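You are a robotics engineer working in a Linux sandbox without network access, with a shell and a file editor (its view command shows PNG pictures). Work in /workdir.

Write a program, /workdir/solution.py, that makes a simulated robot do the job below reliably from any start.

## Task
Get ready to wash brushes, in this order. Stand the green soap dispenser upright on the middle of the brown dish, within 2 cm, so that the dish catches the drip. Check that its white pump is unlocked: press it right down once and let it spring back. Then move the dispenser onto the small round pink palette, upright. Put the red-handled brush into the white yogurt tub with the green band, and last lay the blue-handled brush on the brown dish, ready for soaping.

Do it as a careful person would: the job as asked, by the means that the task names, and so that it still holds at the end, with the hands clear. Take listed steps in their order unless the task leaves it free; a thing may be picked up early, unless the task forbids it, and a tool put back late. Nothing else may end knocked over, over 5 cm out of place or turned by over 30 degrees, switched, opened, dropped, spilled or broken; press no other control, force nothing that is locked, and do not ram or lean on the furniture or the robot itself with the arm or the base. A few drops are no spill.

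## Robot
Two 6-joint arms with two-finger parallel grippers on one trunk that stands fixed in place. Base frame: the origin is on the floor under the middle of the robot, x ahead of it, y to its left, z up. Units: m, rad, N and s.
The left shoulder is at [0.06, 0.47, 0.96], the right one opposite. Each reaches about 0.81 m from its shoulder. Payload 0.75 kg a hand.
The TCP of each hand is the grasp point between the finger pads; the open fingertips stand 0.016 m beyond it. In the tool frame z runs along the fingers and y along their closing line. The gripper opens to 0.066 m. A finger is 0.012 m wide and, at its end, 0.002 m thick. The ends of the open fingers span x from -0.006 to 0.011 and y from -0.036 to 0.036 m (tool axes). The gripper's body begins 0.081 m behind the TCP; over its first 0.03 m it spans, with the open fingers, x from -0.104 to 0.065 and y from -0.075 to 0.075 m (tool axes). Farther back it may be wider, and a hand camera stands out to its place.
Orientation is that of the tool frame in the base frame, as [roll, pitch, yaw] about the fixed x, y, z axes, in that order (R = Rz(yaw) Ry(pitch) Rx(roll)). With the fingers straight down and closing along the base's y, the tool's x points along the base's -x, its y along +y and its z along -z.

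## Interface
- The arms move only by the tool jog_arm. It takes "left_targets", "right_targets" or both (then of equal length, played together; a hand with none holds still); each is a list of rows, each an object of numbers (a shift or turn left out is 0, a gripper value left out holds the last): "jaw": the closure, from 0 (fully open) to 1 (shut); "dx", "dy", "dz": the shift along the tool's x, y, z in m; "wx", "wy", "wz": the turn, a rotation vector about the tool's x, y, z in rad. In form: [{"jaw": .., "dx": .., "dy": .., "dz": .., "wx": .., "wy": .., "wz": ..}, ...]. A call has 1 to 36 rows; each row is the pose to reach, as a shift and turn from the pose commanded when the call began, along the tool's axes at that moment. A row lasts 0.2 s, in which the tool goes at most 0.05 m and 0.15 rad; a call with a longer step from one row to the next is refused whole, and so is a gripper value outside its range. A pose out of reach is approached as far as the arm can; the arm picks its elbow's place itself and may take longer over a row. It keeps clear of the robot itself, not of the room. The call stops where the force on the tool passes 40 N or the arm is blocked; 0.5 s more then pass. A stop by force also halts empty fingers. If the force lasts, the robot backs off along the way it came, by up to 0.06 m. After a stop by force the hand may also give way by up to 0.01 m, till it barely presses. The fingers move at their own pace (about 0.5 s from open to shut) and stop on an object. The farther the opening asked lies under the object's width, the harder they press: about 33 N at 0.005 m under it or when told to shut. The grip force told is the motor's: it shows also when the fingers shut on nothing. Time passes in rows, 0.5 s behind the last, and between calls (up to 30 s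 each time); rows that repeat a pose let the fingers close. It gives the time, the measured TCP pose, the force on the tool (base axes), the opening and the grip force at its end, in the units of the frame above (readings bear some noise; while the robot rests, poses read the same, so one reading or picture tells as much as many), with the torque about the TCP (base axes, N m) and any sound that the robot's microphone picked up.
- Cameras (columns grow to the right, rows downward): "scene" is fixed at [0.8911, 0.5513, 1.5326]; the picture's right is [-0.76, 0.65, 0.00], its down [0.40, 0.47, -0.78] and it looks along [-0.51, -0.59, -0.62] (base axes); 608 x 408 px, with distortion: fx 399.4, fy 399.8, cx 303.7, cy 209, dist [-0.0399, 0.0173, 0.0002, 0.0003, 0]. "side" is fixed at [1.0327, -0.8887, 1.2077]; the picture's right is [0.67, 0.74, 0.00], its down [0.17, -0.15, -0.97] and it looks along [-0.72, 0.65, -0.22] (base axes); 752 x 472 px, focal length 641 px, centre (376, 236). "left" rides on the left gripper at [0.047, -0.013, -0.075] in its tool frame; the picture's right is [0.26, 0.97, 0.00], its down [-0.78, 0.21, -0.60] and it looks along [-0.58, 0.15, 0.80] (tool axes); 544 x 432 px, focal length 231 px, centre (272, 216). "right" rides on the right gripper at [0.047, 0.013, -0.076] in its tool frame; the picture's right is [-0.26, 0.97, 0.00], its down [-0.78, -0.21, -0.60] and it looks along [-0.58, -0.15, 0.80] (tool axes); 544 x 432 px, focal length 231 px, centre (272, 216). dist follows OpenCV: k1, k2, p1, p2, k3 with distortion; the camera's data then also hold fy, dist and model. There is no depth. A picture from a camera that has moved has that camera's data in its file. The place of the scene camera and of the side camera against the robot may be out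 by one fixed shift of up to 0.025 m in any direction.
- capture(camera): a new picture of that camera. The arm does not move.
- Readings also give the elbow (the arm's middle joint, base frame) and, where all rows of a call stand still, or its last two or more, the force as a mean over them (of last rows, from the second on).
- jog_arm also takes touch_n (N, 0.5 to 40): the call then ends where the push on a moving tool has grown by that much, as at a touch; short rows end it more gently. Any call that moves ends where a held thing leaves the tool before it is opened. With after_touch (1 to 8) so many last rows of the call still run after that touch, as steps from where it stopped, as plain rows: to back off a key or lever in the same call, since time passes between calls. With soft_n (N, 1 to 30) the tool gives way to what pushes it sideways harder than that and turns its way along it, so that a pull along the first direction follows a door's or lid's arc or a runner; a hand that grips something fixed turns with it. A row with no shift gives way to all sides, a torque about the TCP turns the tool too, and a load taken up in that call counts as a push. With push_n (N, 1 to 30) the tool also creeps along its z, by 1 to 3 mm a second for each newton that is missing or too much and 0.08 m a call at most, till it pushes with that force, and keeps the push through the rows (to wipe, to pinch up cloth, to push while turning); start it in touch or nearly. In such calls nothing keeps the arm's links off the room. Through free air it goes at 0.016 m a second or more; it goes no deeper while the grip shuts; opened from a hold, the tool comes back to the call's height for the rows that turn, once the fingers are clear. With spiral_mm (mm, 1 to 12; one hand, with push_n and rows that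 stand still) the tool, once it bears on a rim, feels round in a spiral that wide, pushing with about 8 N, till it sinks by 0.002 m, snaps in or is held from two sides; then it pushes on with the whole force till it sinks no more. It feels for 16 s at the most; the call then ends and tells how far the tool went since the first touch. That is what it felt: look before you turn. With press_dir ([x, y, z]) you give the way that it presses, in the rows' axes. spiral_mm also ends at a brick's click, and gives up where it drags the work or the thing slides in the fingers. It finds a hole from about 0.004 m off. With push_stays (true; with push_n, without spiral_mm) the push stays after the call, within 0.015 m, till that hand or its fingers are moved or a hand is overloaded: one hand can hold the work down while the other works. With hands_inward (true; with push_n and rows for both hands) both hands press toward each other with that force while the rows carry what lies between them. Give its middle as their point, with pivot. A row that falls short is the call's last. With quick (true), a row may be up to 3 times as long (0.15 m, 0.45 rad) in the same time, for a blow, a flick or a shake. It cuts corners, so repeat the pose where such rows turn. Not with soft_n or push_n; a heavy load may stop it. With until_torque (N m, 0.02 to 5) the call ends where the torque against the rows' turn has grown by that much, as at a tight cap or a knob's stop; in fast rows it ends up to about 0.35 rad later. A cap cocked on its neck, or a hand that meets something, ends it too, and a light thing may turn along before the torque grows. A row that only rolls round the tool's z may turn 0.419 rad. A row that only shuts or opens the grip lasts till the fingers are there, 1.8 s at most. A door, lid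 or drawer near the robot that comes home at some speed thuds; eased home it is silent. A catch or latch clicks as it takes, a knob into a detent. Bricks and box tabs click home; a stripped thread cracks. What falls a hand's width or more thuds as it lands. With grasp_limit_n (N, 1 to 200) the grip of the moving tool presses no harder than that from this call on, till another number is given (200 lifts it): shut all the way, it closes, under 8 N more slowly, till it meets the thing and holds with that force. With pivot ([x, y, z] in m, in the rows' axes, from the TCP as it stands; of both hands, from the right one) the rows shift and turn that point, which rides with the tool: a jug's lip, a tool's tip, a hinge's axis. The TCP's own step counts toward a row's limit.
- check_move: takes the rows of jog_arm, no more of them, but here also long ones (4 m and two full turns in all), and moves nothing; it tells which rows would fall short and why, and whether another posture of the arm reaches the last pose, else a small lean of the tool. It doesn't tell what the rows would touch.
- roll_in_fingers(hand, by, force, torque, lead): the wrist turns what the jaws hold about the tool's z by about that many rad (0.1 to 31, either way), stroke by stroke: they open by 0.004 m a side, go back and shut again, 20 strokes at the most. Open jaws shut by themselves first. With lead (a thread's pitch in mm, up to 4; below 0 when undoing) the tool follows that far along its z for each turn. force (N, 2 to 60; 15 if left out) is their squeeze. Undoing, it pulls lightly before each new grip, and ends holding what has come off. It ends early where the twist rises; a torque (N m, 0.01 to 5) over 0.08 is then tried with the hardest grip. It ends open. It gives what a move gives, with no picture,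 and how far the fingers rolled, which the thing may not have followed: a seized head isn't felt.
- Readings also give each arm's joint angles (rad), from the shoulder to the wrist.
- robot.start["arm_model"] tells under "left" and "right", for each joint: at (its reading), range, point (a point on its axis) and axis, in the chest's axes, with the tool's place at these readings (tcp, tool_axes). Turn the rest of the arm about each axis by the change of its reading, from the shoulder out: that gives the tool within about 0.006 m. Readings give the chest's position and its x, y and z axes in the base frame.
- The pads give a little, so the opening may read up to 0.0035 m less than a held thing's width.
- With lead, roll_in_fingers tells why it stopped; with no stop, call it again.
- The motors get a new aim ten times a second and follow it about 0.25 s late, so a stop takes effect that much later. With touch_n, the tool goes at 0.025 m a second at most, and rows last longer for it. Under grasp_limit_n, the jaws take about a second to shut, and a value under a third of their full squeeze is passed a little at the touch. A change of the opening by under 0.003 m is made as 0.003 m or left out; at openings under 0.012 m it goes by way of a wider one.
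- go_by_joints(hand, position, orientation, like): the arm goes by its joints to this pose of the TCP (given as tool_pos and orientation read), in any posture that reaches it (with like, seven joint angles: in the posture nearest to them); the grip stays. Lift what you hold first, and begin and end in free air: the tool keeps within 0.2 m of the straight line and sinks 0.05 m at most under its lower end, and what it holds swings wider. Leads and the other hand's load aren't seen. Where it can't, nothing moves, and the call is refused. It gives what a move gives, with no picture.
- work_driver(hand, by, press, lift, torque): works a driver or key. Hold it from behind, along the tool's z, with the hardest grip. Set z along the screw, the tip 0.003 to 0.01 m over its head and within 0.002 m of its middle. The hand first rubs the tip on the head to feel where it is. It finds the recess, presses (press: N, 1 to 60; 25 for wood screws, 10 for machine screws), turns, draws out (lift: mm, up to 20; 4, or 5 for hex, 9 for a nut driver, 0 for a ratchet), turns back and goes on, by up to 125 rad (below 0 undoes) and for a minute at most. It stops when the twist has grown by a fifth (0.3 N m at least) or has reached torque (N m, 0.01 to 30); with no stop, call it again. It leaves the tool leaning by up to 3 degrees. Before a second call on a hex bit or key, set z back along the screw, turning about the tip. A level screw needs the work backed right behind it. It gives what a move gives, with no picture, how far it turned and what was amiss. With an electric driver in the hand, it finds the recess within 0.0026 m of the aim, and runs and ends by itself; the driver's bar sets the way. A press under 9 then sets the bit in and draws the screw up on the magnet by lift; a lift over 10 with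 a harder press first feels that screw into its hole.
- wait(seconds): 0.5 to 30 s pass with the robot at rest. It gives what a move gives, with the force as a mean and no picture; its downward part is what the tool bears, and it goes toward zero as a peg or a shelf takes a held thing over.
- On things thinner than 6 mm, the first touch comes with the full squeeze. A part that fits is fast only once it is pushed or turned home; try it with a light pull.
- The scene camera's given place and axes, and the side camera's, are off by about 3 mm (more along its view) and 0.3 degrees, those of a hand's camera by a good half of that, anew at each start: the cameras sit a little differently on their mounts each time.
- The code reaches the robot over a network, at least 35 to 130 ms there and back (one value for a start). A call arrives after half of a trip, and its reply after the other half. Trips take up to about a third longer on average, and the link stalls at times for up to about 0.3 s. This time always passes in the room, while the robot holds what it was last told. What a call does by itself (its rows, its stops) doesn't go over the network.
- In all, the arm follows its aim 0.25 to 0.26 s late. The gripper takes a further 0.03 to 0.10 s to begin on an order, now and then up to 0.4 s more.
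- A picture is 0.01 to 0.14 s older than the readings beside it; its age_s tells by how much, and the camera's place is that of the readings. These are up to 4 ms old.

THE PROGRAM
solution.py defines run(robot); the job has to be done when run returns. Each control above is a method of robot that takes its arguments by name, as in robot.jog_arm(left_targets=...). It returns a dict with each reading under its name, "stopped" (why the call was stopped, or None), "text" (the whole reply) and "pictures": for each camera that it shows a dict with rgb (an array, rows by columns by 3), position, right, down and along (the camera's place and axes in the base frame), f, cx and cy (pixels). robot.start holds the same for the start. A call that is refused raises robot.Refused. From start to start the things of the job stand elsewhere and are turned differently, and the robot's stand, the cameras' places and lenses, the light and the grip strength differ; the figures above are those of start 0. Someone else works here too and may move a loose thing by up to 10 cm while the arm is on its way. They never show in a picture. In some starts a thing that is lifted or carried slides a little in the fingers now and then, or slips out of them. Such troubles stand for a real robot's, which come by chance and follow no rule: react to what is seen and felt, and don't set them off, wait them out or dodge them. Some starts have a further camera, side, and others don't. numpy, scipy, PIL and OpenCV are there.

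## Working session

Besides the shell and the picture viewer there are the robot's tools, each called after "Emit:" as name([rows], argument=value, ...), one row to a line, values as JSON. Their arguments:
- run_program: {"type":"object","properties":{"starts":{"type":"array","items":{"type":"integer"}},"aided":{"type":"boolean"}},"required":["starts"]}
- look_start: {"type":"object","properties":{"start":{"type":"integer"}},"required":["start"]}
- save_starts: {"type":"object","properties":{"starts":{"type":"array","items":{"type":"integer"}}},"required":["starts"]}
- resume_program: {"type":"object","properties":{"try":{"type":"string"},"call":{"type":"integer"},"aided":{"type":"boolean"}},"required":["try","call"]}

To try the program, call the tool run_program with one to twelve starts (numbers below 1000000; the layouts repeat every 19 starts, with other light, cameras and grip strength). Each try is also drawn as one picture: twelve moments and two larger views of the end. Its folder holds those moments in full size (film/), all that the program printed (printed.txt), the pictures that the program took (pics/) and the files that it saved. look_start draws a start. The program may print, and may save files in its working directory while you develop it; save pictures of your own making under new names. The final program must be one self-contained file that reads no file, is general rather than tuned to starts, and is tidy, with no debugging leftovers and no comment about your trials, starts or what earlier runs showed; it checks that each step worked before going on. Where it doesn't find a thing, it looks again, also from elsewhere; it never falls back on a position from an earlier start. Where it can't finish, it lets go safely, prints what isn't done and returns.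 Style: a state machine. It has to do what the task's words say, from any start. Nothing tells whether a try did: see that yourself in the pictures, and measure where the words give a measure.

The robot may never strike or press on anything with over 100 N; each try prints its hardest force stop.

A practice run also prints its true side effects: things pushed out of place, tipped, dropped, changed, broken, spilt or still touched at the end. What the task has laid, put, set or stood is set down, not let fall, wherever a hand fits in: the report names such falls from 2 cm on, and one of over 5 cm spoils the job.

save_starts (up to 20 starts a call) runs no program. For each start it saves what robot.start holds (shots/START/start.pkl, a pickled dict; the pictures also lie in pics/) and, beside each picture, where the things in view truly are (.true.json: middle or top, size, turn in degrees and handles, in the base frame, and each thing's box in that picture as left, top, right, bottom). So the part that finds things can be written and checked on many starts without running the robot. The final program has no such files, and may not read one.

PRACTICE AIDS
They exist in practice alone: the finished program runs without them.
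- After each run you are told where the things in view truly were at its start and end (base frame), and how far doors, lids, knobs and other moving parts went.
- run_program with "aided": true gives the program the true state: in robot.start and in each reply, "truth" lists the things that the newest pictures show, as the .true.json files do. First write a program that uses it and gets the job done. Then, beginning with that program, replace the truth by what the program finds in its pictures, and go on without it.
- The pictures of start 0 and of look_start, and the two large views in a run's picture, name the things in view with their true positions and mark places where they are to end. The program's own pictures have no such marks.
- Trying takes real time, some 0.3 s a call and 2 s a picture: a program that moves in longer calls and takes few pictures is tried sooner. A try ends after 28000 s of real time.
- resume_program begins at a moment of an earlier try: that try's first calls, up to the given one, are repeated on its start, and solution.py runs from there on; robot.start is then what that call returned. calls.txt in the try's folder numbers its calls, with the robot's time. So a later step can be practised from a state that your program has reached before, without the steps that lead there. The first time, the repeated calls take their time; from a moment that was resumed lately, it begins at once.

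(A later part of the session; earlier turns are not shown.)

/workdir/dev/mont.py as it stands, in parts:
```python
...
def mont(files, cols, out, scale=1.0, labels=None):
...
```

```bash
cd /workdir && cat dev/build.sh; cat dev/parts/p6_job.py
```

```text
#!/bin/sh
cd /workdir/dev; if [ "$1" = final ]; then cat parts/p*.py > ../solution.py; else cat parts/p*.py dbg.py $1 > ../solution.py; fi; python -m py_compile ../solution.py; wc -l ../solution.py; date
# ---------------------------------------------------------------- the steps

class Step:
    """Bring a thing to a base."""

    def __init__(self, words, thing, base):
        self.words, self.thing, self.base = words, thing, base

    def offset(self, point=(0, 0, 0)):
        """How far a point of the thing is from the base's middle, and how high over the table."""
        point = apply(self.thing.frame, point)
        return norm(point[:2] - self.base.place[:2]), point[2] - TABLE_Z

    def over_base(self, height):
        return np.r_[self.base.place[:2], TABLE_Z + height]

    def level_goals(self, height):
        present = heading(self.thing.frame[:, 0])
        return [Goal(pose(rot_z(present + yaw), self.over_base(height)), 0) for yaw in around(24)]

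    def find_result(self, views):
        """Find the thing after it has been let go."""
        self.thing.find(views, 0.25)


class Stand(Step):
    def goals(self):
        return self.level_goals(self.base.FLOOR)

    def holds(self):
        aside, height = self.offset()
        return aside < 0.012 and abs(height - self.base.FLOOR) < 0.008 and self.thing.frame[2, 2] > np.cos(4 * DEG)


class Press(Stand):
    """Press the pump once, while the dispenser stands on its base."""

    pressed = False


class LayAcross(Step):
    def goals(self):
        return self.level_goals(self.base.RIM + Brush.RADIUS - 0.001)

    def holds(self):
        aside, height = self.offset()
        ends = [self.offset((end, 0, 0))[1] for end in (-Brush.HALF, Brush.HALF)]
        return aside < 0.025 and height < self.base.RIM + 0.02 and min(ends) > 0.015


class PutIn(Step):
    def leaning(self, tip, yaw, lean, spin=0.0):
        return pose(rot_z(yaw) @ rot_y(np.pi / 2 - lean) @ rot_x(spin), tip) @ pose(place=(-Brush.HALF, 0, 0))

    def goals(self):
        """Bristles down on the floor, leaning nearly as it will rest against the rim."""
        middle = self.over_base(self.base.FLOOR + 0.006)
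        return [Goal(self.leaning(middle + 0.05 * lean * rot_z(yaw)[:, 0], yaw, lean, spin),
                     cost + 0.5 * abs(np.sin(spin)))
                for lean, cost in ((27 * DEG, 0), (15 * DEG, 1)) for yaw in around(16) for spin in around(8)]

    def holds(self):
        return any(aside < 0.055 and height < 0.065
                   for aside, height in (self.offset((end, 0, 0)) for end in (-Brush.HALF, Brush.HALF)))

    def find_result(self, views):
        tips = self.over_base(self.base.FLOOR) + rings((0, .012), (0, .026), (0, .04), count=12)
        rim = self.over_base(self.base.RIM) + rings((0, .046), count=60)
        frames = [self.leaning(tip, heading(tip - rest), np.arctan2(norm((tip - rest)[:2]), rest[2] - tip[2]))
                  for tip in tips for rest in rim]
        fit_inside = functools.partial(self.thing.fit, slack=(0.005, 0.005, 0.005, 0.06, 0.06, 0.06))
        self.thing.adopt(self.thing.best_fit(np.array(frames), views, fit_inside))
        if not self.thing.seen and (elsewhere := self.thing.search(views, 0.3)).grade >= self.thing.SURE_GRADE:
            self.thing.adopt(elsewhere)


# ---------------------------------------------------------------- the state machine

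State = enum.Enum('State', 'CALIBRATE SEARCH CHOOSE TAKE CARRY AIM SET_DOWN PRESS INSPECT CHECK RECOVER GIVE_UP END')


class Job:
    """Each state is a method of the same name that returns the next state."""

    # Poses from which the left hand looks over the table: x, y, z, and yaw, pitch, roll in degrees.
    SURVEY = [(.45, .30, 1.08, -30, 90, 80), (.47, .18, 1.07, -35, 80, 0), (.38, .25, 1.04, -40, 60, 0)]
    SEARCH = [(.36, .16, 1.08, -10, 90, 0), (.50, .23, 1.07, -20, 75, 0), (.40, .38, 1.06, -60, 75, 0),
              (.33, .18, 1.04, 10, 65, 0)]
    MOST_TRIES = 16
    MOST_CHECKS = 3

    def __init__(self, robot):
        self.link = Link(robot)
        self.arms = {hand: Arm(self.link, hand) for hand in HANDS}
        self.calibration = Calibration({hand: arm.kinematics for hand, arm in self.arms.items()})
        self.things = []
        dispenser, tub, dish, palette = (kind(self.things) for kind in (Dispenser, Tub, Dish, Palette))
        self.brushes = red, blue = Brush(self.things, 'red'), Brush(self.things, 'blue')
        self.things += [dispenser, tub, dish, palette, red, blue]
        self.room = Room(self.things)
        self.planner = Planner(self.arms, self.room)
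        self.lasting = [Stand('stand the dispenser on the palette', dispenser, palette),
                        PutIn('put the red brush into the tub', red, tub),
                        LayAcross('lay the blue brush on the dish', blue, dish)]
        self.to_do = [Stand('stand the dispenser on the dish', dispenser, dish),
                      Press('press the pump and let it spring back', dispenser, dish), *self.lasting]
        self.tries, self.checks = 0, 0
        self.plan, self.held = None, None
        self.gripped = 0.0                          # the fingers' opening when the hold was last checked
        self.reserve = 0.0                          # joint range asked of the holding arm; grows with each setback
        self.direct = True                          # whether the plan ends on the step's base, not on the table

    @property
    def step(self):
        return self.to_do[0]

    def run(self):
        state = State.CALIBRATE
        while state is not State.END:
            try:
                state = getattr(self, state.name.lower())()
            except (Setback, self.link.robot.Refused) as trouble:
                print(f'Setback: {trouble}.')
                state = State.END if state is State.GIVE_UP else State.RECOVER
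        for step in self.to_do:
            print(f'Not done: {step.words}.')

    # ---- seeing and moving

    def view(self, camera, picture=None):
        arm = self.arms.get(camera)
        view = View(camera, picture or self.link.call('capture', camera=camera)['pictures'][camera], arm)
        self.calibration.place(view, learn=not (self.held and arm is self.plan.arm))
        view.mask_arms([other.body() for other in self.arms.values() if other is not arm])
        return view

    def look(self, *cameras, ignored=None):
        """Take pictures and bring the places of the things up to date."""
        for view in self.calibration.views:
            view.archive()
        views = [self.view(camera) for camera in ('scene', *cameras)]
        finders = {step.thing: step.find_result for step in self.lasting if step not in self.to_do}
        for thing in self.things:
            if thing is not ignored:
                finders.get(thing, thing.find)(views)
        return views

    def go(self, arm, q):
        path = self.planner.transit(arm, q)
        if path is None:
            raise Setback(f'the {arm.hand} arm has no free way')
        arm.follow(path, width=OPENING)

    def overlook(self, x, y, z, yaw, pitch, roll):
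        """Bring both hands as far as they get toward mirrored poses over the table, the inner one first."""
        for arm in sorted(self.arms.values(), key=lambda arm: arm.tool[1, 3] * arm.side):
            tool = pose(pointing(arm.side * yaw * DEG, pitch * DEG, arm.side * roll * DEG), (x, arm.side * y, z))
            with contextlib.suppress(Setback):
                self.go(arm, arm.kinematics.joints(tool))

    def look_around(self):
        """Look from one place over the table after another, beginning elsewhere after repeated setbacks."""
        for place in np.roll(self.SEARCH + self.SURVEY, -(self.tries // 3), axis=0):
            self.overlook(*place)
            yield self.look(*HANDS)

    def watch(self, elsewhere=False):
        """Post the idle hand so that it sees the thing come down on the plan's goal."""
        plan, middle = self.plan, self.step.thing.skin.mean(0)
        above = plan.arm.kinematics.tool(plan.carry[-1]) @ inverse(plan.grasp)
        path = self.planner.lookout(plan, (apply(above, middle) + apply(plan.goal, middle)) / 2, elsewhere)
        if path is None:
            raise Setback('the idle arm cannot make way')
        self.arms[OTHER[plan.arm.hand]].follow(path, width=OPENING)

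    def draw_near(self, width, *cameras):
        """Go to the start of the planned approach and look. Tells whether the plan is still good."""
        plan, thing, base = self.plan, self.step.thing, self.step.base
        before = thing.frame, base.frame
        self.watch()
        self.go(plan.arm, plan.approach[0])
        self.look(*cameras)
        if not thing.seen:
            raise Setback(f'the {thing.name} is not in sight')
        blocked = self.planner.clearance(plan.arm, plan.approach, width, [thing]).min() < -0.003
        return not (thing.has_left(before[0]) or base.has_left(before[1]) or blocked)

    def has_moved(self, thing, camera):
        """Take a last look at a thing before the fingers shut or open."""
        expected = thing.frame
        thing.find([self.view('scene'), self.view(camera)])
        if thing.has_left(expected):
            return True
        thing.frame = expected
        return False

    def withdraw(self, arm, width):
        """Open the hand and draw it straight back."""
        arm.load, self.held = 0.0, None
        arm.grip(width)
        back = -self.planner.STAND_OFF * arm.tool[:3, 2]
        for shift in (back, back / 2, 0.04 * UP):
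            if arm.kinematics.line(arm.tool, shifted(arm.tool, shift)) is not None:
                return arm.line(shifted(arm.tool, shift), learn=False)

    def replan(self):
        """Plan on from where the held thing is: to its goal, or else to any free place on the table."""
        arm, thing = self.plan.arm, self.held
        holding = [(0, arm, inverse(thing.frame) @ arm.tool, arm.q[None])]
        if self.direct:
            goals = [Goal(frame, cost + min(2, 5 * norm(gap(frame, self.plan.goal)[3:])))
                     for frame, cost in self.step.goals()]
        else:
            goals = [Goal(self.plan.goal, 0)] if self.room.has_space(thing, self.plan.goal, 0.01) else []
        plan = self.planner.delivery(thing, holding, goals, self.reserve)
        for goals in () if plan else itertools.islice(self.planner.free_spots(thing, thing.place), 30):
            if plan := self.planner.delivery(thing, holding, goals, self.reserve):
                self.direct = False
                break
        if not plan:
            raise Setback(f'no place was found for the {thing.name}')
        self.plan = plan

    def hand_is_empty(self):
        return self.plan.arm.width < 0.004

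    def has_slid(self):
        return abs(self.plan.arm.width - self.gripped) > 0.001

    def finish_step(self):
        print(f'Done: {self.to_do.pop(0).words}.')
        self.tries, self.planner.failed = 0, []

    # ---- states

    def calibrate(self):
        """Look over the table from several places, and from more until all things are found."""
        views = [self.view(camera, self.link.robot.start['pictures'].get(camera)) for camera in ('scene', *HANDS)]
        for places in (self.SURVEY, *([place] for place in self.SEARCH)):
            for place in places:
                self.overlook(*place)
                views += [self.view(hand) for hand in HANDS]
            views[0] = self.view('scene')
            for thing in self.things:
                thing.find(views)
            if all(thing.seen for thing in self.things):
                self.room.map_clutter(views)
                for brush in self.brushes:
                    brush.map_decoys(views)
                return State.CHOOSE
        print('Not found:', ', '.join(thing.name for thing in self.things if not thing.seen))
        return State.GIVE_UP

    def search(self):
        """Look from one place after another until the things of the present step are found."""
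        step = self.step
        for views in self.look_around():
            self.room.carve(views)
            if not step.thing.seen:
                step.find_result(views)
            for thing in (step.base, step.thing):
                if not thing.seen:
                    thing.find(views, np.inf)
            if step.thing.seen and step.base.seen:
                return State.CHOOSE
        print('Not found:', ', '.join(thing.name for thing in (step.thing, step.base) if not thing.seen))
        return State.GIVE_UP

    def choose(self):
        """Tick off the present step if it holds, or plan the next move for it."""
        self.plan = None
        if not self.to_do:
            return State.CHECK
        step = self.step
        if step.thing.seen and step.base.seen and step.holds() and not isinstance(step, Press):
            self.finish_step()
            return State.CHOOSE
        self.tries += 1
        if self.tries > self.MOST_TRIES:
            return State.GIVE_UP
        if isinstance(step, Press) and step.pressed:
            return State.INSPECT
        if isinstance(step, Press) and step.holds():
            self.plan = self.planner.press(step.thing)
            return State.PRESS
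        self.plan, self.direct = self.planner.transfer(step.thing, step.goals())
        return State.TAKE

    def take(self):
        arm, thing = self.plan.arm, self.step.thing
        if not self.draw_near(thing.opening, arm.hand):
            return State.CHOOSE
        tool = off_table(thing.frame @ self.plan.grasp, thing.opening)
        arm.settle(shifted(tool, -0.018 * tool[:3, 2]), width=thing.opening)
        arm.line(tool, 0.008, learn=False)
        arm.ease_off()
        if self.has_moved(thing, arm.hand):
            raise Setback(f'the {thing.name} has moved')
        arm.grip(thing.width, squeeze=True)
        if not thing.fills(arm):
            raise Setback(f'the fingers missed the {thing.name}')
        self.held, self.gripped, self.reserve, arm.load = thing, arm.width, 0.0, thing.weight
        self.plan = self.plan._replace(grasp=inverse(thing.frame) @ arm.tool)
        self.replan()
        return State.CARRY

    def carry(self):
        """Lift, then go across a stretch at a time, but no further once the fingers' opening tells of a slide."""
        arm, path = self.plan.arm, self.plan.carry
        across = np.r_[0, np.cumsum(norm(np.diff([arm.kinematics.tool(q)[:2, 3] for q in path], axis=0)))]
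        stretches = (across - 0.005) // self.held.stretch
        for stretch in np.unique(stretches):
            arm.follow(path[stretches == stretch], 0.02)
            if self.has_slid():
                break
        return State.AIM

    def aim(self):
        """See how the thing sits in the hand and where its goal is now. What has slid down to rest is taken anew."""
        arm, thing, base = self.plan.arm, self.step.thing, self.step.base
        if self.hand_is_empty():
            raise Setback(f'the {thing.name} has slipped out')
        thing.frame = expected = arm.tool @ inverse(self.plan.grasp)
        slid, self.gripped = self.has_slid(), arm.width
        for looks_left in reversed(range(3)):
            thing.find_in_hand(self.look(*HANDS, ignored=thing), arm.tool, slid)
            if thing.seen and (base.seen or not self.direct):
                break
            if looks_left:
                self.watch(elsewhere=True)
        if thing.seen and (slid or thing.has_left(expected)) and not thing.has_left(thing.at_rest(thing.frame), 0.005):
            self.withdraw(arm, thing.opening)
            return State.CHOOSE
        self.direct &= base.seen
        self.replan()
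        above = arm.kinematics.tool(self.plan.carry[-1])
        if apart(arm.tool, above, 0.05) < 0.03 and arm.kinematics.line(arm.tool, above) is not None:
            return State.SET_DOWN
        self.tries += 1
        return State.CARRY if self.tries <= self.MOST_TRIES else State.GIVE_UP

    def set_down(self):
        arm, thing, step = self.plan.arm, self.held, self.step
        tool = off_table(self.plan.goal @ self.plan.grasp, thing.opening)
        arm.settle(arm.kinematics.tool(self.plan.carry[-1]), 0.003)
        arm.settle(shifted(tool, 0.01 * UP))
        arm.line(tool, 0.005, learn=False)
        arm.load = 0.0
        arm.line(shifted(tool, -0.001 * UP), 0.005, learn=False)
        thing.frame = self.plan.goal
        if self.direct and self.has_moved(step.base, OTHER[arm.hand]):
            arm.load = thing.weight
            raise Setback(f'the {step.base.name} has moved')
        self.withdraw(arm, thing.opening)
        step.find_result(self.look(*HANDS, ignored=thing))
        return State.CHOOSE if thing.seen and (step.base.seen or not self.direct) else State.SEARCH

    def press(self):
        """Lean on the pump harder and harder until it goes no deeper, then let it up."""
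        arm, step = self.plan.arm, self.step
        dispenser = step.thing
        if not (self.draw_near(0, *HANDS) and step.holds()):
            return State.CHOOSE
        tool = dispenser.frame @ self.plan.grasp
        arm.settle(shifted(tool, 0.012 * UP), width=0)
        arm.line(tool, 0.005, learn=False)
        depths = [0.0] * 4
        with contextlib.suppress(ForceStop):
            for force in range(4, 35, 2):
                arm.bear_down(shifted(tool, -(depths[-1] + 0.001) * UP), force)
                depths.append(max(depths[-1], tool[2, 3] - arm.tool[2, 3]))
                bottomed = depths[-1] > 0.7 * dispenser.STROKE and depths[-1] - depths[-5] < 0.001
                if bottomed or depths[-1] > 1.8 * dispenser.STROKE or norm(arm.reading('ft_force')) > 37:
                    break
        step.pressed = 0.7 < depths[-1] / dispenser.STROKE < 1.8
        arm.load /= 2
        arm.line(arm.tool, learn=False)
        arm.load = 0.0
        arm.line(shifted(tool, 0.015 * UP), 0.005, learn=False)
        if not step.pressed:
            raise Setback('the pump was not pressed right down')
        self.withdraw(arm, OPENING)
        return State.INSPECT

    def inspect(self):
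        """See that the pump has sprung back."""
        dispenser, self.plan = self.step.thing, None
        for views in itertools.chain([self.look(*HANDS)], self.look_around()):
            if dispenser.seen and dispenser.pump_is_up(views):
                self.finish_step()
                return State.CHOOSE
        if not dispenser.seen:
            return State.SEARCH
        print('The pump has not sprung back.')
        return State.GIVE_UP

    def check(self):
        """With the hands clear, see that everything still holds."""
        unseen = list(self.lasting)
        for _ in self.look_around():
            unseen = [step for step in unseen if not step.thing.seen]
            if not unseen:
                break
        self.to_do = [step for step in self.lasting if step in unseen or not step.holds()]
        self.checks += 1
        if not self.to_do:
            return State.END
        return State.SEARCH if self.checks < self.MOST_CHECKS else State.GIVE_UP

    def recover(self):
        """Go on with a thing that is still held; otherwise free the hand and look again."""
        self.tries += 1
        if self.held and not self.hand_is_empty():
            self.reserve = min(self.reserve + Planner.SCANT, Planner.FAIR)
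            return State.AIM if self.tries <= self.MOST_TRIES else State.GIVE_UP
        plan, self.plan = self.plan, None
        if plan:
            thing = self.step.thing
            if self.held:
                thing.frame, thing.seen = thing.at_rest(plan.arm.tool @ inverse(plan.grasp)), False
            else:
                self.planner.failed.append(plan)
            self.withdraw(plan.arm, thing.opening)
        if self.tries > self.MOST_TRIES or any(thing.frame is None for thing in self.things):
            return State.GIVE_UP
        return State.SEARCH if self.to_do else State.CHECK

    def give_up(self):
        """Lower what is held until it rests, let go and clear the table."""
        if self.held:
            arm, thing = self.plan.arm, self.held
            skin = apply(arm.tool @ inverse(self.plan.grasp), thing.skin)
            way = 0.0
            while way <= skin[:, 2].min() - TABLE_Z and self.room.gaps(skin - way * UP, [thing]).min() >= 0:
                way += 0.002
            with contextlib.suppress(Setback):
                arm.line(shifted(arm.tool, -way * UP), 0.008, learn=False)
            self.withdraw(arm, thing.opening)
        for arm in self.arms.values():
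            self.go(arm, arm.rest)
        return State.END


def run(robot):
    Job(robot).run()
```

```bash
cd /workdir && cat dev/parts/p5_plan.py; cat dev/parts/p3_arm.py
```

```text
# ---------------------------------------------------------------- planning

class Room:
    """What the arms have to keep clear of: the table, the things of the job and whatever else stands there."""

    LEVELS = 25                 # the height of the tallest clutter, in cells

    def __init__(self, things):
        self.things = things
        self.table = np.zeros(CELLS.shape[:2], bool)
        self.clutter = np.zeros(self.table.shape + (2 * self.LEVELS,), bool)
        self.clutter_gap = np.ones(self.clutter.shape)

    @staticmethod
    def votes(points, views, mask_of):
        """In how many pictures each point lies within a mask."""
        pixels = [view.project(points) for view in views]
        return np.sum([view.shows(at) & (view.sample(mask_of(view), at) > 0.5) for view, at in zip(views, pixels)], 0)

    def map_clutter(self, views):
        """Find the table's extent, and where something unknown hides it from every camera."""
        bare = self.votes(CELLS, views, lambda view: view.bare)
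        in_sight = self.votes(CELLS, views, lambda view: np.uint8(view.colours['robot'] < 128)) > 1
        self.table = np.outer(np.maximum.accumulate((bare > 1).mean(1) > 0.5), (bare > 0).mean(0) > 0.15)
        inner = ndimage.binary_erosion(self.table, np.ones((5, 13)))
        unknown = np.all([thing.distance(CELLS) > 0.015 for thing in self.things], 0)
        covered = ndimage.binary_opening(inner & in_sight & unknown & (bare == 0), np.ones((3, 3)))
        self.clutter[covered, :self.LEVELS] = True
        self.carve(views)

    def carve(self, views):
        """Space is free from where a camera has seen bare table through it upward."""
        covered = self.clutter.any(-1)
        if covered.any():
            columns = CELLS[covered][:, None] + np.arange(self.LEVELS)[:, None] * CELL * UP
            seen_through = self.votes(columns, views, lambda view: view.bare)
            self.clutter[covered, :self.LEVELS] &= np.cumsum(seen_through, axis=1) == 0
        self.clutter_gap[:] = (ndimage.distance_transform_edt(~self.clutter) - 1.5) * CELL if self.clutter.any() else 1

    def gaps(self, points, ignored=()):
        """From each point to the nearest thing that stands on the table."""
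        known = [thing for thing in self.things if thing not in ignored and thing.frame is not None]
        return np.min([look_up(self.clutter_gap, points)] + [thing.distance(points) for thing in known], 0)

    def clearance(self, spheres, ignored=()):
        """The least free room round each set of spheres. Fingertips may just reach the table."""
        points = spheres[..., :3]
        return (np.minimum(self.gaps(points, ignored), points[..., 2] - TABLE_Z + 0.006) - spheres[..., 3]).min(-1)

    def lift(self, spheres, ignored):
        """How far spheres have to rise to be free."""
        height = 0.0
        while height < 0.5 and (lack := -self.clearance(spheres + (0, 0, height, 0), ignored)) > 0:
            height += max(lack, 0.004) + 1e-4
        return height

    def has_space(self, thing, frame, margin=0.025):
        skin = apply(frame, thing.skin)
        return (look_up(self.table, skin - (0.02, 0, 0)).all() and look_up(thing.decoys, skin).mean() < 0.4
                and self.gaps(skin, [thing]).min() > margin)


Goal = collections.namedtuple('Goal', 'frame cost')
Plan = collections.namedtuple('Plan', 'arm grasp approach carry goal retreat')


class Planner:
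    """Chooses arms, grasps and paths. Paths are arrays of joint readings."""

    # Joint range kept for corrections after a closer look, from the best choice (elbow well bent) to the last resort.
    AMPLE, FAIR, SCANT = np.array([.2, .2, .65, .2, .2, .2]), 0.17, 0.06
    STAND_OFF = 0.07
    # Posts for the idle hand's camera, best first: distance from the target, and turn and pitch in degrees.
    POSTS = [*itertools.product((0.32, 0.4, 0.5), (0, 25, -25, 50, -50), (40, 28, 55)),
             *itertools.product((0.4, 0.5, 0.6), (12, -12, 25, -25), (28, 20))]

    def __init__(self, arms, room):
        self.arms, self.room = arms, room
        self.failed = []                                    # plans whose grasp did not work in the present step

    def clearance(self, arm, path, width, ignored=()):
        """For each posture, the least free room to the table, the things and the other arm."""
        bodies = np.array([arm.kinematics.body(q, width) for q in path])
        other = self.arms[OTHER[arm.hand]].body()
        return np.minimum(self.room.clearance(bodies, ignored), [self.between(body, other) - 0.02 for body in bodies])

    @staticmethod
    def between(spheres, others):
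        return (cdist(spheres[:, :3], others[:, :3]) - spheres[:, 3:] - others[:, 3]).min()

    @staticmethod
    def strain(arm, q):
        return 2 * np.exp(-arm.kinematics.margins(q) / 0.25).sum() + 20 * max(0, 1.1 - q[2]) ** 2

    def doubt(self, arm, grasp):
        return 1.5 * sum(plan.arm is arm and apart(plan.grasp, grasp, 0.05) < 0.02 for plan in self.failed)

    def transit(self, arm, goal):
        """A free path for the empty hand, or None."""
        def raised(q, angle):
            return q - (0, angle, 0, 0, 0, 0)

        start, fallback = arm.q, None
        arches = [[raised(start, a), raised(goal, b)] for a, b in ((.12, .12), (0, .3), (.3, 0), (.3, .3), (.5, .5))]
        for route in [[], *arches, [raised(start, 0.3), arm.rest, raised(goal, 0.3)], [arm.rest]]:
            stops = [start, *route, goal]
            path = np.vstack([np.linspace(a, b, int(np.abs((b - a) * [1, 1, 1, .4, .4, .25]).max() / 0.04) + 2)
                              for a, b in zip(stops, stops[1:])])
            room = self.clearance(arm, path, OPENING)
            way = np.r_[0, np.cumsum(norm(np.diff([arm.kinematics.tool(q)[:3, 3] for q in path], axis=0)))]
            wanted = np.minimum(0.025, np.minimum(room[0] + 0.15 * way, room[-1] + 0.15 * (way[-1] - way)) - 0.004)
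            if (room >= wanted).all():
                return path
            if fallback is None and (room >= np.minimum(wanted, 0.005)).all():
                fallback = path
        return fallback

    def way_out(self, arm, tool, width, thing, reserve):
        """The straight path back from a tool frame at a thing, and its cost; or None."""
        path = arm.kinematics.line(tool, shifted(tool, -self.STAND_OFF * tool[:3, 2]), reserve)
        if path is None or (arm.kinematics.margins(path[0]) < reserve).any():
            return None
        bodies = np.array([arm.kinematics.body(q, width) for q in path])
        if self.room.clearance(bodies, [thing]).min() < (0 if np.any(reserve) else -0.003):
            return None
        room = (self.room.gaps(bodies[..., :3], [thing]) - bodies[..., 3]).min()
        return path, max(self.strain(arm, q) for q in path) + 1.5 * ramp(room, 0.015, 0)

    def carry(self, arm, thing, grasp, start, end, reserve):
        """A low path that takes the held thing from one posture to just above another, and its cost."""
        kinematics, hold = arm.kinematics, inverse(grasp)
        first, last = kinematics.tool(start), kinematics.tool(end)
        skin = apply(hold, thing.skin)
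        spheres = np.vstack([np.c_[skin, 0.012 + 0.05 * norm(skin)], hand_spheres(thing.width) + (0, 0, 0, 0.005)])

        def lift(tool):
            places = apply(tool, spheres[:, :3])
            places[:len(skin), 2] -= thing.droop * norm((tool @ hold)[:2, 2]) * norm(skin)
            return self.room.lift(np.c_[places, spheres[:, 3]], [thing])

        # What lies against something tall is first drawn away from it.
        aside = min([np.zeros(3), *rings((0, 0.03), count=8)],
                    key=lambda shift: lift(shifted(first, shift)) + 2 * norm(shift))
        origin = first[:3, 3] + aside
        across = last[:3, 3] - origin
        shares = np.linspace(0, 1, int(max(norm(across) / 0.02, np.abs(end - start).max() / 0.12)) + 2)
        options = []
        for bow in (0, 0.07, -0.07, 0.15, -0.15):
            tools = []
            for share in shares:
                axes = kinematics.tool(start + share * (end - start))[:3, :3]
                upward = axes @ (first[2, :3] + share * (last[2, :3] - first[2, :3]))
                hinge = np.cross(upward, UP)
                tool = pose(rot_of(hinge / (norm(hinge) + 1e-9) * np.arctan2(norm(hinge), upward[2])) @ axes,
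                            origin + share * across + bow * np.sin(np.pi * share) * rot_z(heading(across))[:, 1])
                tool[2, 3] -= apply(tool, skin)[:, 2].min() - TABLE_Z
                tools.append(shifted(tool, lift(tool) * UP))
            tools = np.array(tools)
            heights = np.array([apply(tool, skin)[:, 2].min() for tool in tools])
            rows_apart = np.abs(np.subtract.outer(range(len(tools)), range(len(tools))))
            tools[:, 2, 3] += (heights - 0.015 * np.maximum(rows_apart - 1, 0)).max(1) - heights
            rise, over = kinematics.line(first, tools[0]), kinematics.track(tools, np.maximum(reserve - 0.08, 0))
            if rise is not None and over is not None and kinematics.line(tools[-1], last) is not None:
                climb = max(0, heights.max() - max(heights[0], heights[-1]) - 0.02)
                cost = 20 * climb + 2 * abs(bow) + max(self.strain(arm, q) for q in over)
                options.append((cost, np.vstack([rise, over])))
                if climb < 0.02:
                    break
        return min(options, key=lambda option: option[0], default=(np.inf, None))

    def pickups(self, thing, frame, reserve, makeshift=False):
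        """The ways to take a thing that lies at a frame, as (cost, arm, grasp, approach)."""
        found, grasps = [], [grasp for grasp in thing.grasps if makeshift or not grasp.makeshift]
        for arm, grasp in itertools.product(self.arms.values(), grasps):
            if way := self.way_out(arm, frame @ grasp.tool, thing.opening, thing, reserve):
                found.append((grasp.cost + way[1] + self.doubt(arm, grasp.tool), arm, grasp.tool, way[0][::-1]))
        return found

    def delivery(self, thing, pickups, goals, reserve):
        """The best plan that joins one of the pickups to one of the goals, or None."""
        options = []
        for (cost, arm, grasp, approach), goal in itertools.product(pickups, goals):
            q = arm.kinematics.joints(goal.frame @ grasp)
            if (arm.kinematics.margins(q) >= reserve).all():
                cost += goal.cost + 0.15 * np.abs(q - approach[-1]).sum()
                options.append((cost + self.strain(arm, q), cost, Plan(arm, grasp, approach, None, goal.frame, None)))
        reachable = []
        for _, cost, plan in sorted(options, key=lambda option: option[0]):
            if way := self.way_out(plan.arm, plan.goal @ plan.grasp, thing.opening, thing, reserve):
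                reachable.append((cost + way[1], plan._replace(retreat=way[0])))
            if len(reachable) == 40:
                break
        complete = []
        for cost, plan in sorted(reachable, key=lambda option: option[0]):
            extra, carry = self.carry(plan.arm, thing, plan.grasp, plan.approach[-1], plan.retreat[0], reserve)
            if carry is not None:
                complete.append((cost + extra, plan._replace(carry=carry)))
            if len(complete) == 12 or extra < 1:
                break
        return min(complete, key=lambda option: option[0], default=(0, None))[1]

    def free_spots(self, thing, near):
        """For each free place on the table, nearest first, the goals that set the thing there, upright or as it is."""
        spots = np.mgrid[0.34:0.7:0.04, -0.4:0.41:0.04, TABLE_Z:TABLE_Z + 1].reshape(3, -1).T
        rests = [thing.rests[0]] + [rest for rest in thing.rests[1:] if rest[2, :3] @ thing.frame[2, :3] > 0.7]
        for spot in spots[np.argsort(norm(spots[:, :2] - near[:2]))]:
            frames = [pose(rot_z(yaw), spot) @ rest for yaw in around(12) for rest in rests]
            if goals := [Goal(frame, 0) for frame in frames if self.room.has_space(thing, frame)]:
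                yield goals

    def stopover(self, thing, pickups, goals, reserve):
        """A plan that sets the thing down where a second grasp, by either hand, can take it to a goal."""
        if not pickups or not any(self.pickups(thing, goal.frame, reserve + 0.03) for goal in goals):
            return None
        for spot in itertools.islice(self.free_spots(thing, np.array([0.42, 0.3 * thing.place[1]])), 30):
            onward = []
            for frame, _ in spot:
                again = self.pickups(thing, frame, reserve + 0.03)
                if len(again) > 2 and self.delivery(thing, again, goals, reserve + 0.03):
                    onward.append(Goal(frame, 5 / len(again)))
            if plan := self.delivery(thing, pickups, onward, reserve):
                return plan
        return None

    def transfer(self, thing, goals):
        """A plan that brings the thing to a goal or on its way there, and whether it goes all the way."""
        choices = (self.AMPLE, False), (self.FAIR, False), (self.FAIR, True), (self.SCANT, True), (0, True)
        for reserve, makeshift in choices:
            pickups = self.pickups(thing, thing.frame, reserve, makeshift)
            if plan := self.delivery(thing, pickups, goals, reserve):
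                return plan, True
            if plan := self.stopover(thing, pickups, goals, reserve):
                return plan, False
        raise Setback(f'no way was found to move the {thing.name}')

    def press(self, dispenser):
        """The best plan that sets shut fingertips on the pump."""
        options = []
        for arm, yaw, pitch in itertools.product(self.arms.values(), around(24), (20, 30, 40, 50)):
            grasp = pose(pointing(yaw, pitch * DEG), dispenser.TOP * UP) @ pose(place=-FINGERTIP)
            pressed = arm.kinematics.joints(shifted(dispenser.frame @ grasp, -0.05 * UP))
            way = self.way_out(arm, shifted(dispenser.frame @ grasp, 0.012 * UP), 0, dispenser, self.SCANT)
            if way and arm.kinematics.margins(pressed).min() > self.SCANT:
                give = np.abs(arm.kinematics.levers(pressed) / arm.STIFFNESS)[3:].sum()
                cramped = ramp(arm.kinematics.margins(np.vstack([pressed, way[0]])).min(), 0.35, 0)
                options.append((way[1] + abs(pitch - 30) / 40 + 300 * give + 5 * cramped + self.doubt(arm, grasp),
                                Plan(arm, grasp, way[0][::-1], way[0][:1], dispenser.frame, way[0])))
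        if not options:
            raise Setback('no way was found to press the pump')
        return min(options, key=lambda option: option[0])[1]

    def lookout(self, plan, target, elsewhere=False):
        """A path for the idle arm to where it sees a point of the other's work without being in its way."""
        arm = self.arms[OTHER[plan.arm.hand]]
        postures = np.vstack([plan.approach, plan.carry, plan.retreat])
        sweep = np.vstack([plan.arm.kinematics.body(q, 0)[-30:] for q in postures[::2]])
        working = plan.arm.kinematics.body(plan.carry[-1], 0)
        facing = heading(target - arm.kinematics.shoulder)
        for distance, turn, pitch in self.POSTS:
            yaw = facing + turn * DEG
            sight = pointing(yaw, pitch * DEG)[:, 2]
            tool = pose(pointing(yaw, (pitch + 18) * DEG), target - distance * sight) @ pose(place=-CAMERA)
            if elsewhere and apart(tool, arm.tool, 0) < 0.1:
                continue
            q = arm.kinematics.joints(tool)
            ray = np.c_[target - np.linspace(0.08, distance, 12)[:, None] * sight, np.full(12, 0.02)]
            if (arm.kinematics.margins(q).min() > self.FAIR and self.clearance(arm, [q], OPENING)[0] > 0.04
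                    and self.between(arm.kinematics.body(q, OPENING), sweep) > 0.07
                    and min(self.between(ray, working), self.room.clearance(ray)) > 0
                    and (path := self.transit(arm, q)) is not None):
                return path
        return self.transit(arm, arm.rest)


# ---------------------------------------------------------------- moving the arms

class Link:
    """The robot's controls and its latest readings."""

    def __init__(self, robot):
        self.robot, self.readings = robot, dict(robot.start)

    def call(self, control, **arguments):
        reply = getattr(self.robot, control)(**arguments)
        self.readings.update(reply)
        return reply


class Arm:
    """Drives one arm along paths of joint readings, leading each joint by what friction and sag take."""

    MAX_ROWS = 36
    LEARNING_RATE = np.array([0.2, 0.5, 0.4, 0.15, 0.3, 0.15])
    SHOULDER_LEADS = (-0.0038, -0.002)                              # further lead for each N m of the links' weight
    STIFFNESS = np.array([200, 195, 420, 70, 100, 50])              # N m for each rad of lead

    def __init__(self, link, hand):
        self.link, self.hand = link, hand
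        self.kinematics = Kinematics(link.readings['arm_model'][hand], link.readings['chest position'])
        self.command, self.command_known = self.read_tool(), False
        # How far the command has to lead each joint when it moves down (first row) or up its range.
        self.leads = np.array([[-2.5, -11, -15, -2.5, -5, -3], [2.5, 10, 2, 2, 1.5, 3]]) / 1000
        self.rising = np.ones(6, int)
        self.load = 0.0                                             # the upward force that the tool is to exert
        self.side = np.sign(self.kinematics.shoulder[1])
        self.rest = np.array([-0.3 * self.side, -0.3, 1.6, 0, 1.5, 0])

    def reading(self, name):
        return self.link.readings[f'{self.hand}_{name}']

    def read_tool(self):
        return pose(Rotation.from_euler('xyz', self.reading('orientation')).as_matrix(), self.reading('tool_pos'))

    @property
    def q(self):
        return self.kinematics.ideal_joints(self.read_tool(), self.reading('joint angles')[5] < 0)

    @property
    def tool(self):
        return self.kinematics.tool(self.q)

    @property
    def width(self):
        return self.reading('grip_width')

    def body(self):
        return self.kinematics.body(self.q, self.width)

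    def send(self, commands, widths=()):
        """Jog through commanded tool frames, split into as many rows and calls as they need.

        widths are the openings of the fingers in the first rows; the last one stays.
        """
        jaws = [{'jaw': float(np.clip(1 - width / OPENING, 0, 1))} for width in widths] or [{}]
        frames = [self.command]
        for command in commands:
            last = frames[-1]
            step = gap(last, command)
            count = int(max(norm(step[:3]) / 0.048, norm(step[3:]) / 0.135)) + 1
            frames += [nudged(last, step * k / count) for k in range(1, count)] + [command]
        del frames[0]
        while frames:
            steps = [gap(np.eye(4), inverse(self.command) @ frame) for frame in frames[:self.MAX_ROWS]]
            rows = [dict(zip(('dx', 'dy', 'dz', 'wx', 'wy', 'wz'), step.tolist()), **jaws[min(k, len(jaws) - 1)])
                    for k, step in enumerate(itertools.takewhile(lambda s: norm(s[3:]) < 1.5, steps))]
            reply = self.link.call('jog_arm', **{f'{self.hand}_targets': rows})
            self.command, frames, jaws = frames[len(rows) - 1], frames[len(rows):], jaws[-1:]
            if reply['stopped'] or 'out of reach' in reply['text']:
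                self.command, self.command_known = self.read_tool(), False
                reason = reply['stopped'] or 'out of reach'
                raise (ForceStop if 'force on the tool' in reason else Setback)(reason)

    def _command_for(self, q):
        lead = self.leads[self.rising, range(6)] + self.load * self.kinematics.levers(q) / self.STIFFNESS
        lead[1] += self.SHOULDER_LEADS[self.rising[1]] * self.kinematics.loads(q)[0]
        return self.kinematics.chain(q + lead)[2]

    def synchronise(self):
        """Give the arm an absolute command for where it is, so that later relative ones are exact."""
        command = self._command_for(self.q)
        self.link.call('go_by_joints', hand=self.hand, position=command[:3, 3].tolist(),
                       orientation=Rotation.from_matrix(command[:3, :3]).as_euler('xyz').tolist(),
                       like=list(self.reading('joint angles')))
        self.command, self.command_known = command, True

    def follow(self, path, pace=0.03, learn=True, width=None):
        """Move through joint readings, at most at pace (m a row). Only moves in free air may learn the leads.

        With the elbow nearly straight, friction alone reads as a large force and may stop the arm:
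        it then goes on, as long as it gets further.
        """
        for attempts_left in reversed(range(10)):
            before = self.q
            try:
                self._glide(path, pace, width)
                break
            except ForceStop:
                if not attempts_left or self.q[2] > 1.2 or np.abs(self.q - before).max() < 0.003:
                    raise
                path, pace = path[min(norm(path - self.q).argmin() + 1, len(path) - 1):], min(pace, 0.02)
        if learn:
            self.leads[self.rising, range(6)] += np.clip(path[-1] - self.q, -0.012, 0.012) * self.LEARNING_RATE
            self.leads.sort(axis=0)

    def _glide(self, path, pace, width):
        if not self.command_known:
            self.synchronise()
        start = self.q
        path = np.vstack([start, path])
        frames = [self.kinematics.chain(q)[2] for q in path]
        steps = np.array([gap(a, b) for a, b in zip(frames, frames[1:])])
        lengths = np.max([norm(steps[:, :3]), 0.25 * norm(steps[:, 3:]), 0.15 * np.abs(np.diff(path, axis=0)).max(1),
                          0.5 * np.abs(np.diff(path[:, 2])) * ramp(path[1:, 2], 1.3, 0.9)], 0)
        covered = np.r_[0, np.cumsum(lengths + 1e-6)]
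        for count in range(2, 1000):
            speeds = np.minimum(1, np.minimum(np.arange(count) + 0.7, np.arange(count)[::-1] + 0.4) / 3)
            if speeds.sum() * pace >= covered[-1]:
                break
        rows = np.transpose([np.interp(np.cumsum(speeds) / speeds.sum() * covered[-1], covered, q) for q in path.T])
        commands, turning_point = [], start
        for q in rows:
            self.rising = np.where(np.abs(q - turning_point) > 0.001, q > turning_point, self.rising)
            turning_point = np.where(self.rising, np.maximum(q, turning_point), np.minimum(q, turning_point))
            commands.append(self._command_for(q))
        self.send(commands, [] if width is None else [width])

    def line(self, tool, pace=0.012, **options):
        """Move the tool straight to a frame."""
        path = self.kinematics.line(self.tool, tool)
        if path is None:
            raise Setback(f'the {self.hand} arm has no straight way')
        self.follow(path[1:], pace, **options)

    def settle(self, tool, tolerance=0.0015, **options):
        """Move straight to a frame, and correct what is left sideways."""
        self.line(tool, **options)
        for _ in range(3):
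            miss = gap(self.tool, tool)
            if norm(miss[:2]) < tolerance and abs(miss[2]) < 2 * tolerance and norm(miss[3:]) < 8 * tolerance:
                return
            self.line(tool)

    def bear_down(self, tool, force):
        """Go on downward toward a frame with a force. The joints keep the leads of the way down."""
        self.load = -force
        self.send([self._command_for(self.kinematics.joints(tool))] * 2)

    def ease_off(self):
        """Rise a little while the fingertips bear on something: there they would jam as they shut."""
        for _ in range(4):
            if self.reading('ft_force')[2] > 11:
                self.line(shifted(self.tool, 0.0012 * UP), learn=False)

    def grip(self, width, squeeze=False):
        """Bring the fingers gently to an opening, and then shut them hard if they are to squeeze."""
        steps = np.linspace(self.width, width, int(abs(width - self.width) / 0.008) + 2)
        widths = [*steps[1:]] + [0 if squeeze else width] * 3
        self.send([self.command] * len(widths), widths)
```

```bash
cd /workdir && ls runs/032_start146/pics | grep png | tr '\n' ' '; echo; ls runs/032_start153/pics | grep png | tr '\n' ' '; echo; sed -n 165,205p runs/032_start146/calls.txt | tr '\n' ';'; cat dev/mont.py
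```

```text
000_left.png 000_right.png 000_scene.png 000_side.png 009_left.png 010_right.png 014_left.png 015_right.png 019_left.png 020_right.png 021_scene.png 025_scene.png 026_right.png 030_scene.png 031_right.png 042_scene.png 043_left.png 044_right.png 050_scene.png 051_left.png 055_scene.png 056_left.png 057_right.png 061_scene.png 062_left.png 063_right.png 088_scene.png 089_left.png 090_right.png 094_scene.png 095_right.png 098_scene.png 099_right.png 115_scene.png 116_left.png 117_right.png 122_scene.png 123_left.png 126_scene.png 127_left.png 128_right.png 132_scene.png 133_left.png 136_scene.png 137_left.png 142_scene.png 143_left.png 144_right.png 150_scene.png 151_right.png 154_scene.png 155_left.png 156_right.png 160_scene.png 161_left.png 164_scene.png 165_left.png 170_scene.png 171_left.png 172_right.png 179_scene.png 180_left.png 181_right.png 184_scene.png 185_left.png 188_scene.png 189_left.png 193_scene.png 194_left.png 195_right.png 197_scene.png 198_left.png 199_right.png 201_scene.png 202_left.png 203_right.png 206_scene.png 207_left.png 208_right.png 215_scene.png 216_left.png 217_right.png 220_scene.png 221_left.png 224_scene.png 225_left.png 230_scene.png 231_left.png 232_right.png 235_scene.png 236_right.png 239_scene.png 240_right.png 245_scene.png 246_left.png 247_right.png 255_scene.png 256_left.png 257_right.png 260_scene.png 261_right.png 264_scene.png 265_right.png 269_scene.png 270_left.png 271_right.png 277_scene.png 278_left.png 281_scene.png 282_left.png 283_right.png 286_scene.png 287_left.png 288_right.png 
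000_left.png 000_right.png 000_scene.png 000_side.png 009_left.png 010_right.png 014_left.png 015_right.png 019_left.png 020_right.png 021_scene.png 025_scene.png 026_right.png 029_scene.png 030_right.png 047_scene.png 048_left.png 049_right.png 055_scene.png 056_left.png 060_scene.png 061_left.png 062_right.png 066_scene.png 067_left.png 068_right.png 092_scene.png 093_left.png 094_right.png 098_scene.png 099_right.png 102_scene.png 103_right.png 116_scene.png 117_left.png 118_right.png 121_scene.png 122_left.png 123_right.png 126_scene.png 127_left.png 128_right.png 131_scene.png 132_left.png 133_right.png 136_scene.png 137_left.png 138_right.png 144_scene.png 145_left.png 146_right.png 149_scene.png 150_left.png 151_right.png 154_scene.png 155_left.png 156_right.png 159_scene.png 160_left.png 161_right.png 164_scene.png 165_left.png 166_right.png 
165 274.3 s jog_arm;166 275.9 s jog_arm;167 276.0 s capture;168 276.1 s capture;169 278.7 s jog_arm;170 280.4 s jog_arm;171 284.7 s jog_arm;172 284.8 s capture;173 285.0 s capture;174 285.1 s capture;175 290.9 s jog_arm;176 291.0 s capture;177 291.1 s capture;178 291.3 s capture;179 296.1 s jog_arm;180 296.2 s capture;181 296.4 s capture;182 296.5 s capture;183 300.2 s jog_arm;184 303.0 s jog_arm;185 303.1 s capture;186 303.3 s capture;187 303.4 s capture;188 306.2 s jog_arm;189 307.4 s jog_arm;190 309.2 s jog_arm;191 310.4 s jog_arm;192 312.2 s jog_arm;193 314.6 s jog_arm;194 314.7 s capture;195 314.9 s capture;196 315.0 s capture;197 323.9 s jog_arm;198 325.5 s jog_arm;199 325.6 s capture;200 325.8 s capture;201 328.4 s jog_arm;202 330.2 s jog_arm;203 330.3 s capture;204 330.5 s capture;205 332.6 s jog_arm;import cv2, numpy as np, sys
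def mont(files, cols, out, scale=1.0, labels=None):
    ims=[cv2.imread(f) if isinstance(f,str) else f for f in files]
    H=max(i.shape[0] for i in ims); W=max(i.shape[1] for i in ims)
    rows=(len(ims)+cols-1)//cols
    M=np.zeros((rows*H,cols*W,3),np.uint8)
    for k,i in enumerate(ims):
        i=i.copy()
        if labels: cv2.putText(i,str(labels[k]),(5,20),0,0.7,(0,0,255),2)
        M[k//cols*H:k//cols*H+i.shape[0],k%cols*W:k%cols*W+i.shape[1]]=i
    if scale!=1: M=cv2.resize(M,None,fx=scale,fy=scale,interpolation=cv2.INTER_AREA if scale<1 else cv2.INTER_CUBIC)
    cv2.imwrite(out,M)
```

```bash
cd /workdir/dev && python -c "
from mont import mont
d='../runs/032_start146/pics/'
n=['179_scene','184_scene','188_scene','193_scene','197_scene','201_scene','206_scene','215_scene','220_scene']
mont([d+x+'.png' for x in n],3,'/tmp/m146.png',0.85,n)
d='../runs/032_start153/pics/'
n=['092_scene','098_scene','102_scene','099_right','103_right','116_scene','117_left','122_left','137_left']
mont([d+x+'.png' for x in n],3,'/tmp/m153.png',0.85,n)
"; sed -n '/^class Dispenser/,/^class /p' parts/p4_things.py
```

```text
class Dispenser(Load):
    """Its frame stands on the middle of its base, with x along the spout."""

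    name = 'soap dispenser'
    COLLAR, TOP, STROKE = 0.1247, 0.165, 0.013
    width, opening, weight = 0.031, OPENING, 3.0
    droop, stretch = 0.5, 0.025
    parts = [(np.vstack([rings((0, .0335, .0205), (.001, .0355, .0225), (.006, .0378, .0246), (.02, .0385, .0253),
                               (.0703, .038, .0249), (.0803, .0358, .0226), power=2.7),
                         rings((.0903, .0283, .0186), power=2.35), rings((.1003, .0186, .0155), (.108, .012))]),
              ('green', 'white')),
             (rings((.105, .012), (.1176, .012), count=24), ('green',)),
             (rings((.1176, width / 2), (.1318, width / 2), count=24), ('white',)),
             (np.array([(x, side * y, z) for z in (.1553, .1633) for side in (1, -1)
                        for x, y in ((-.011, .0065), (-.007, .011), (.0075, .011), (.038, .0045))]), ('white',))]
    probes = [(rings((.08, .028, .016), (.095, .014, .01), count=8), ('green',), 0.55),
              (rings((.015, .03, .017), (.045, .03, .017), count=8), ('green', 'white'), 0.25),
              (np.array([(0, 0, COLLAR), (0, 0, .16), (.015, 0, .16), (.03, 0, .16)]), ('white',), 0.25),
              (np.array([(-.022, 0, .16), (-.032, 0, .16)]), ('white',), -0.06),
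              (rings((.07, .055, .043), count=12), ('green',), -0.15)]
    solids = [(0, .014, .025, 0, .085), (0, .01, .019, .085, .1), (0, 0, .016, .1, .135), (.015, .015, .01, .153, TOP)]
    wall = (.035, .1)
    rests = [np.eye(4)] + [pose(rot_x(side * np.pi / 2), (0, 0, .025)) for side in (1, -1)]
    turns = 24

    def fit_resting(self, guess, views):
        """One that lies may lie on anything. To a single camera, it looks much like one that stands nearer."""
        fit = super().fit_resting(guess, views)
        if fit.frame[2, 2] > 0.7:
            return fit
        frame, grade = self.fit(fit.frame, views, self.LOOSE)
        return Fit(frame, grade - 0.3 * (self.sightings(frame, views) < 1.5))

    def pump_is_up(self, views):
        halfway = self.frame @ pose(place=-self.STROKE / 2 * UP)
        head, _ = self.fit_outline(self.parts[-1:], halfway, views, (0.001, 0.001, 0.01, 0.005, 0.005, 0.1))
        return head[2, 3] > halfway[2, 3] - 0.001

    def grasps(self):
        """By the collar, from every side on which the fingers miss the spout. Level fingers pass under it.

        Best are fingers in line with the spout: should the bottle slide, they stand on the sides that it topples to.
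        For one that has fallen over, the hand may also point toward the head, be rolled over or stay back a little.
        """
        fans = (0, 150, 1), (10, 105, 0), (20, 90, 0), (30, 75, 0), (42, 60, 0), (-12, 150, 1)
        sides = [(pitch, yaw, cost) for pitch, widest, cost in fans
                 for yaw in [*range(-widest, widest + 1, 15), 160, 170, 180, 190, 200]]
        sides += [(pitch, side * yaw, 1) for pitch in (-24, -36) for yaw in (70, 90, 110) for side in (1, -1)]
        found = []
        for (pitch, yaw, cost), (roll, back) in itertools.product(sides, ((0, 0), (np.pi, 0), (0, 0.008))):
            tool = pose(pointing(yaw * DEG, pitch * DEG, roll), self.COLLAR * UP) @ pose(place=-back * UP)
            cost += abs(pitch - 20) / 50 + 4 * ramp(abs(np.sin(yaw * DEG)), 0.2, 0.8) + 200 * back
            found.append(Grasp(tool, cost, pitch < 0 or roll > 0 or back > 0))
        return found


class Brush(Load):
```

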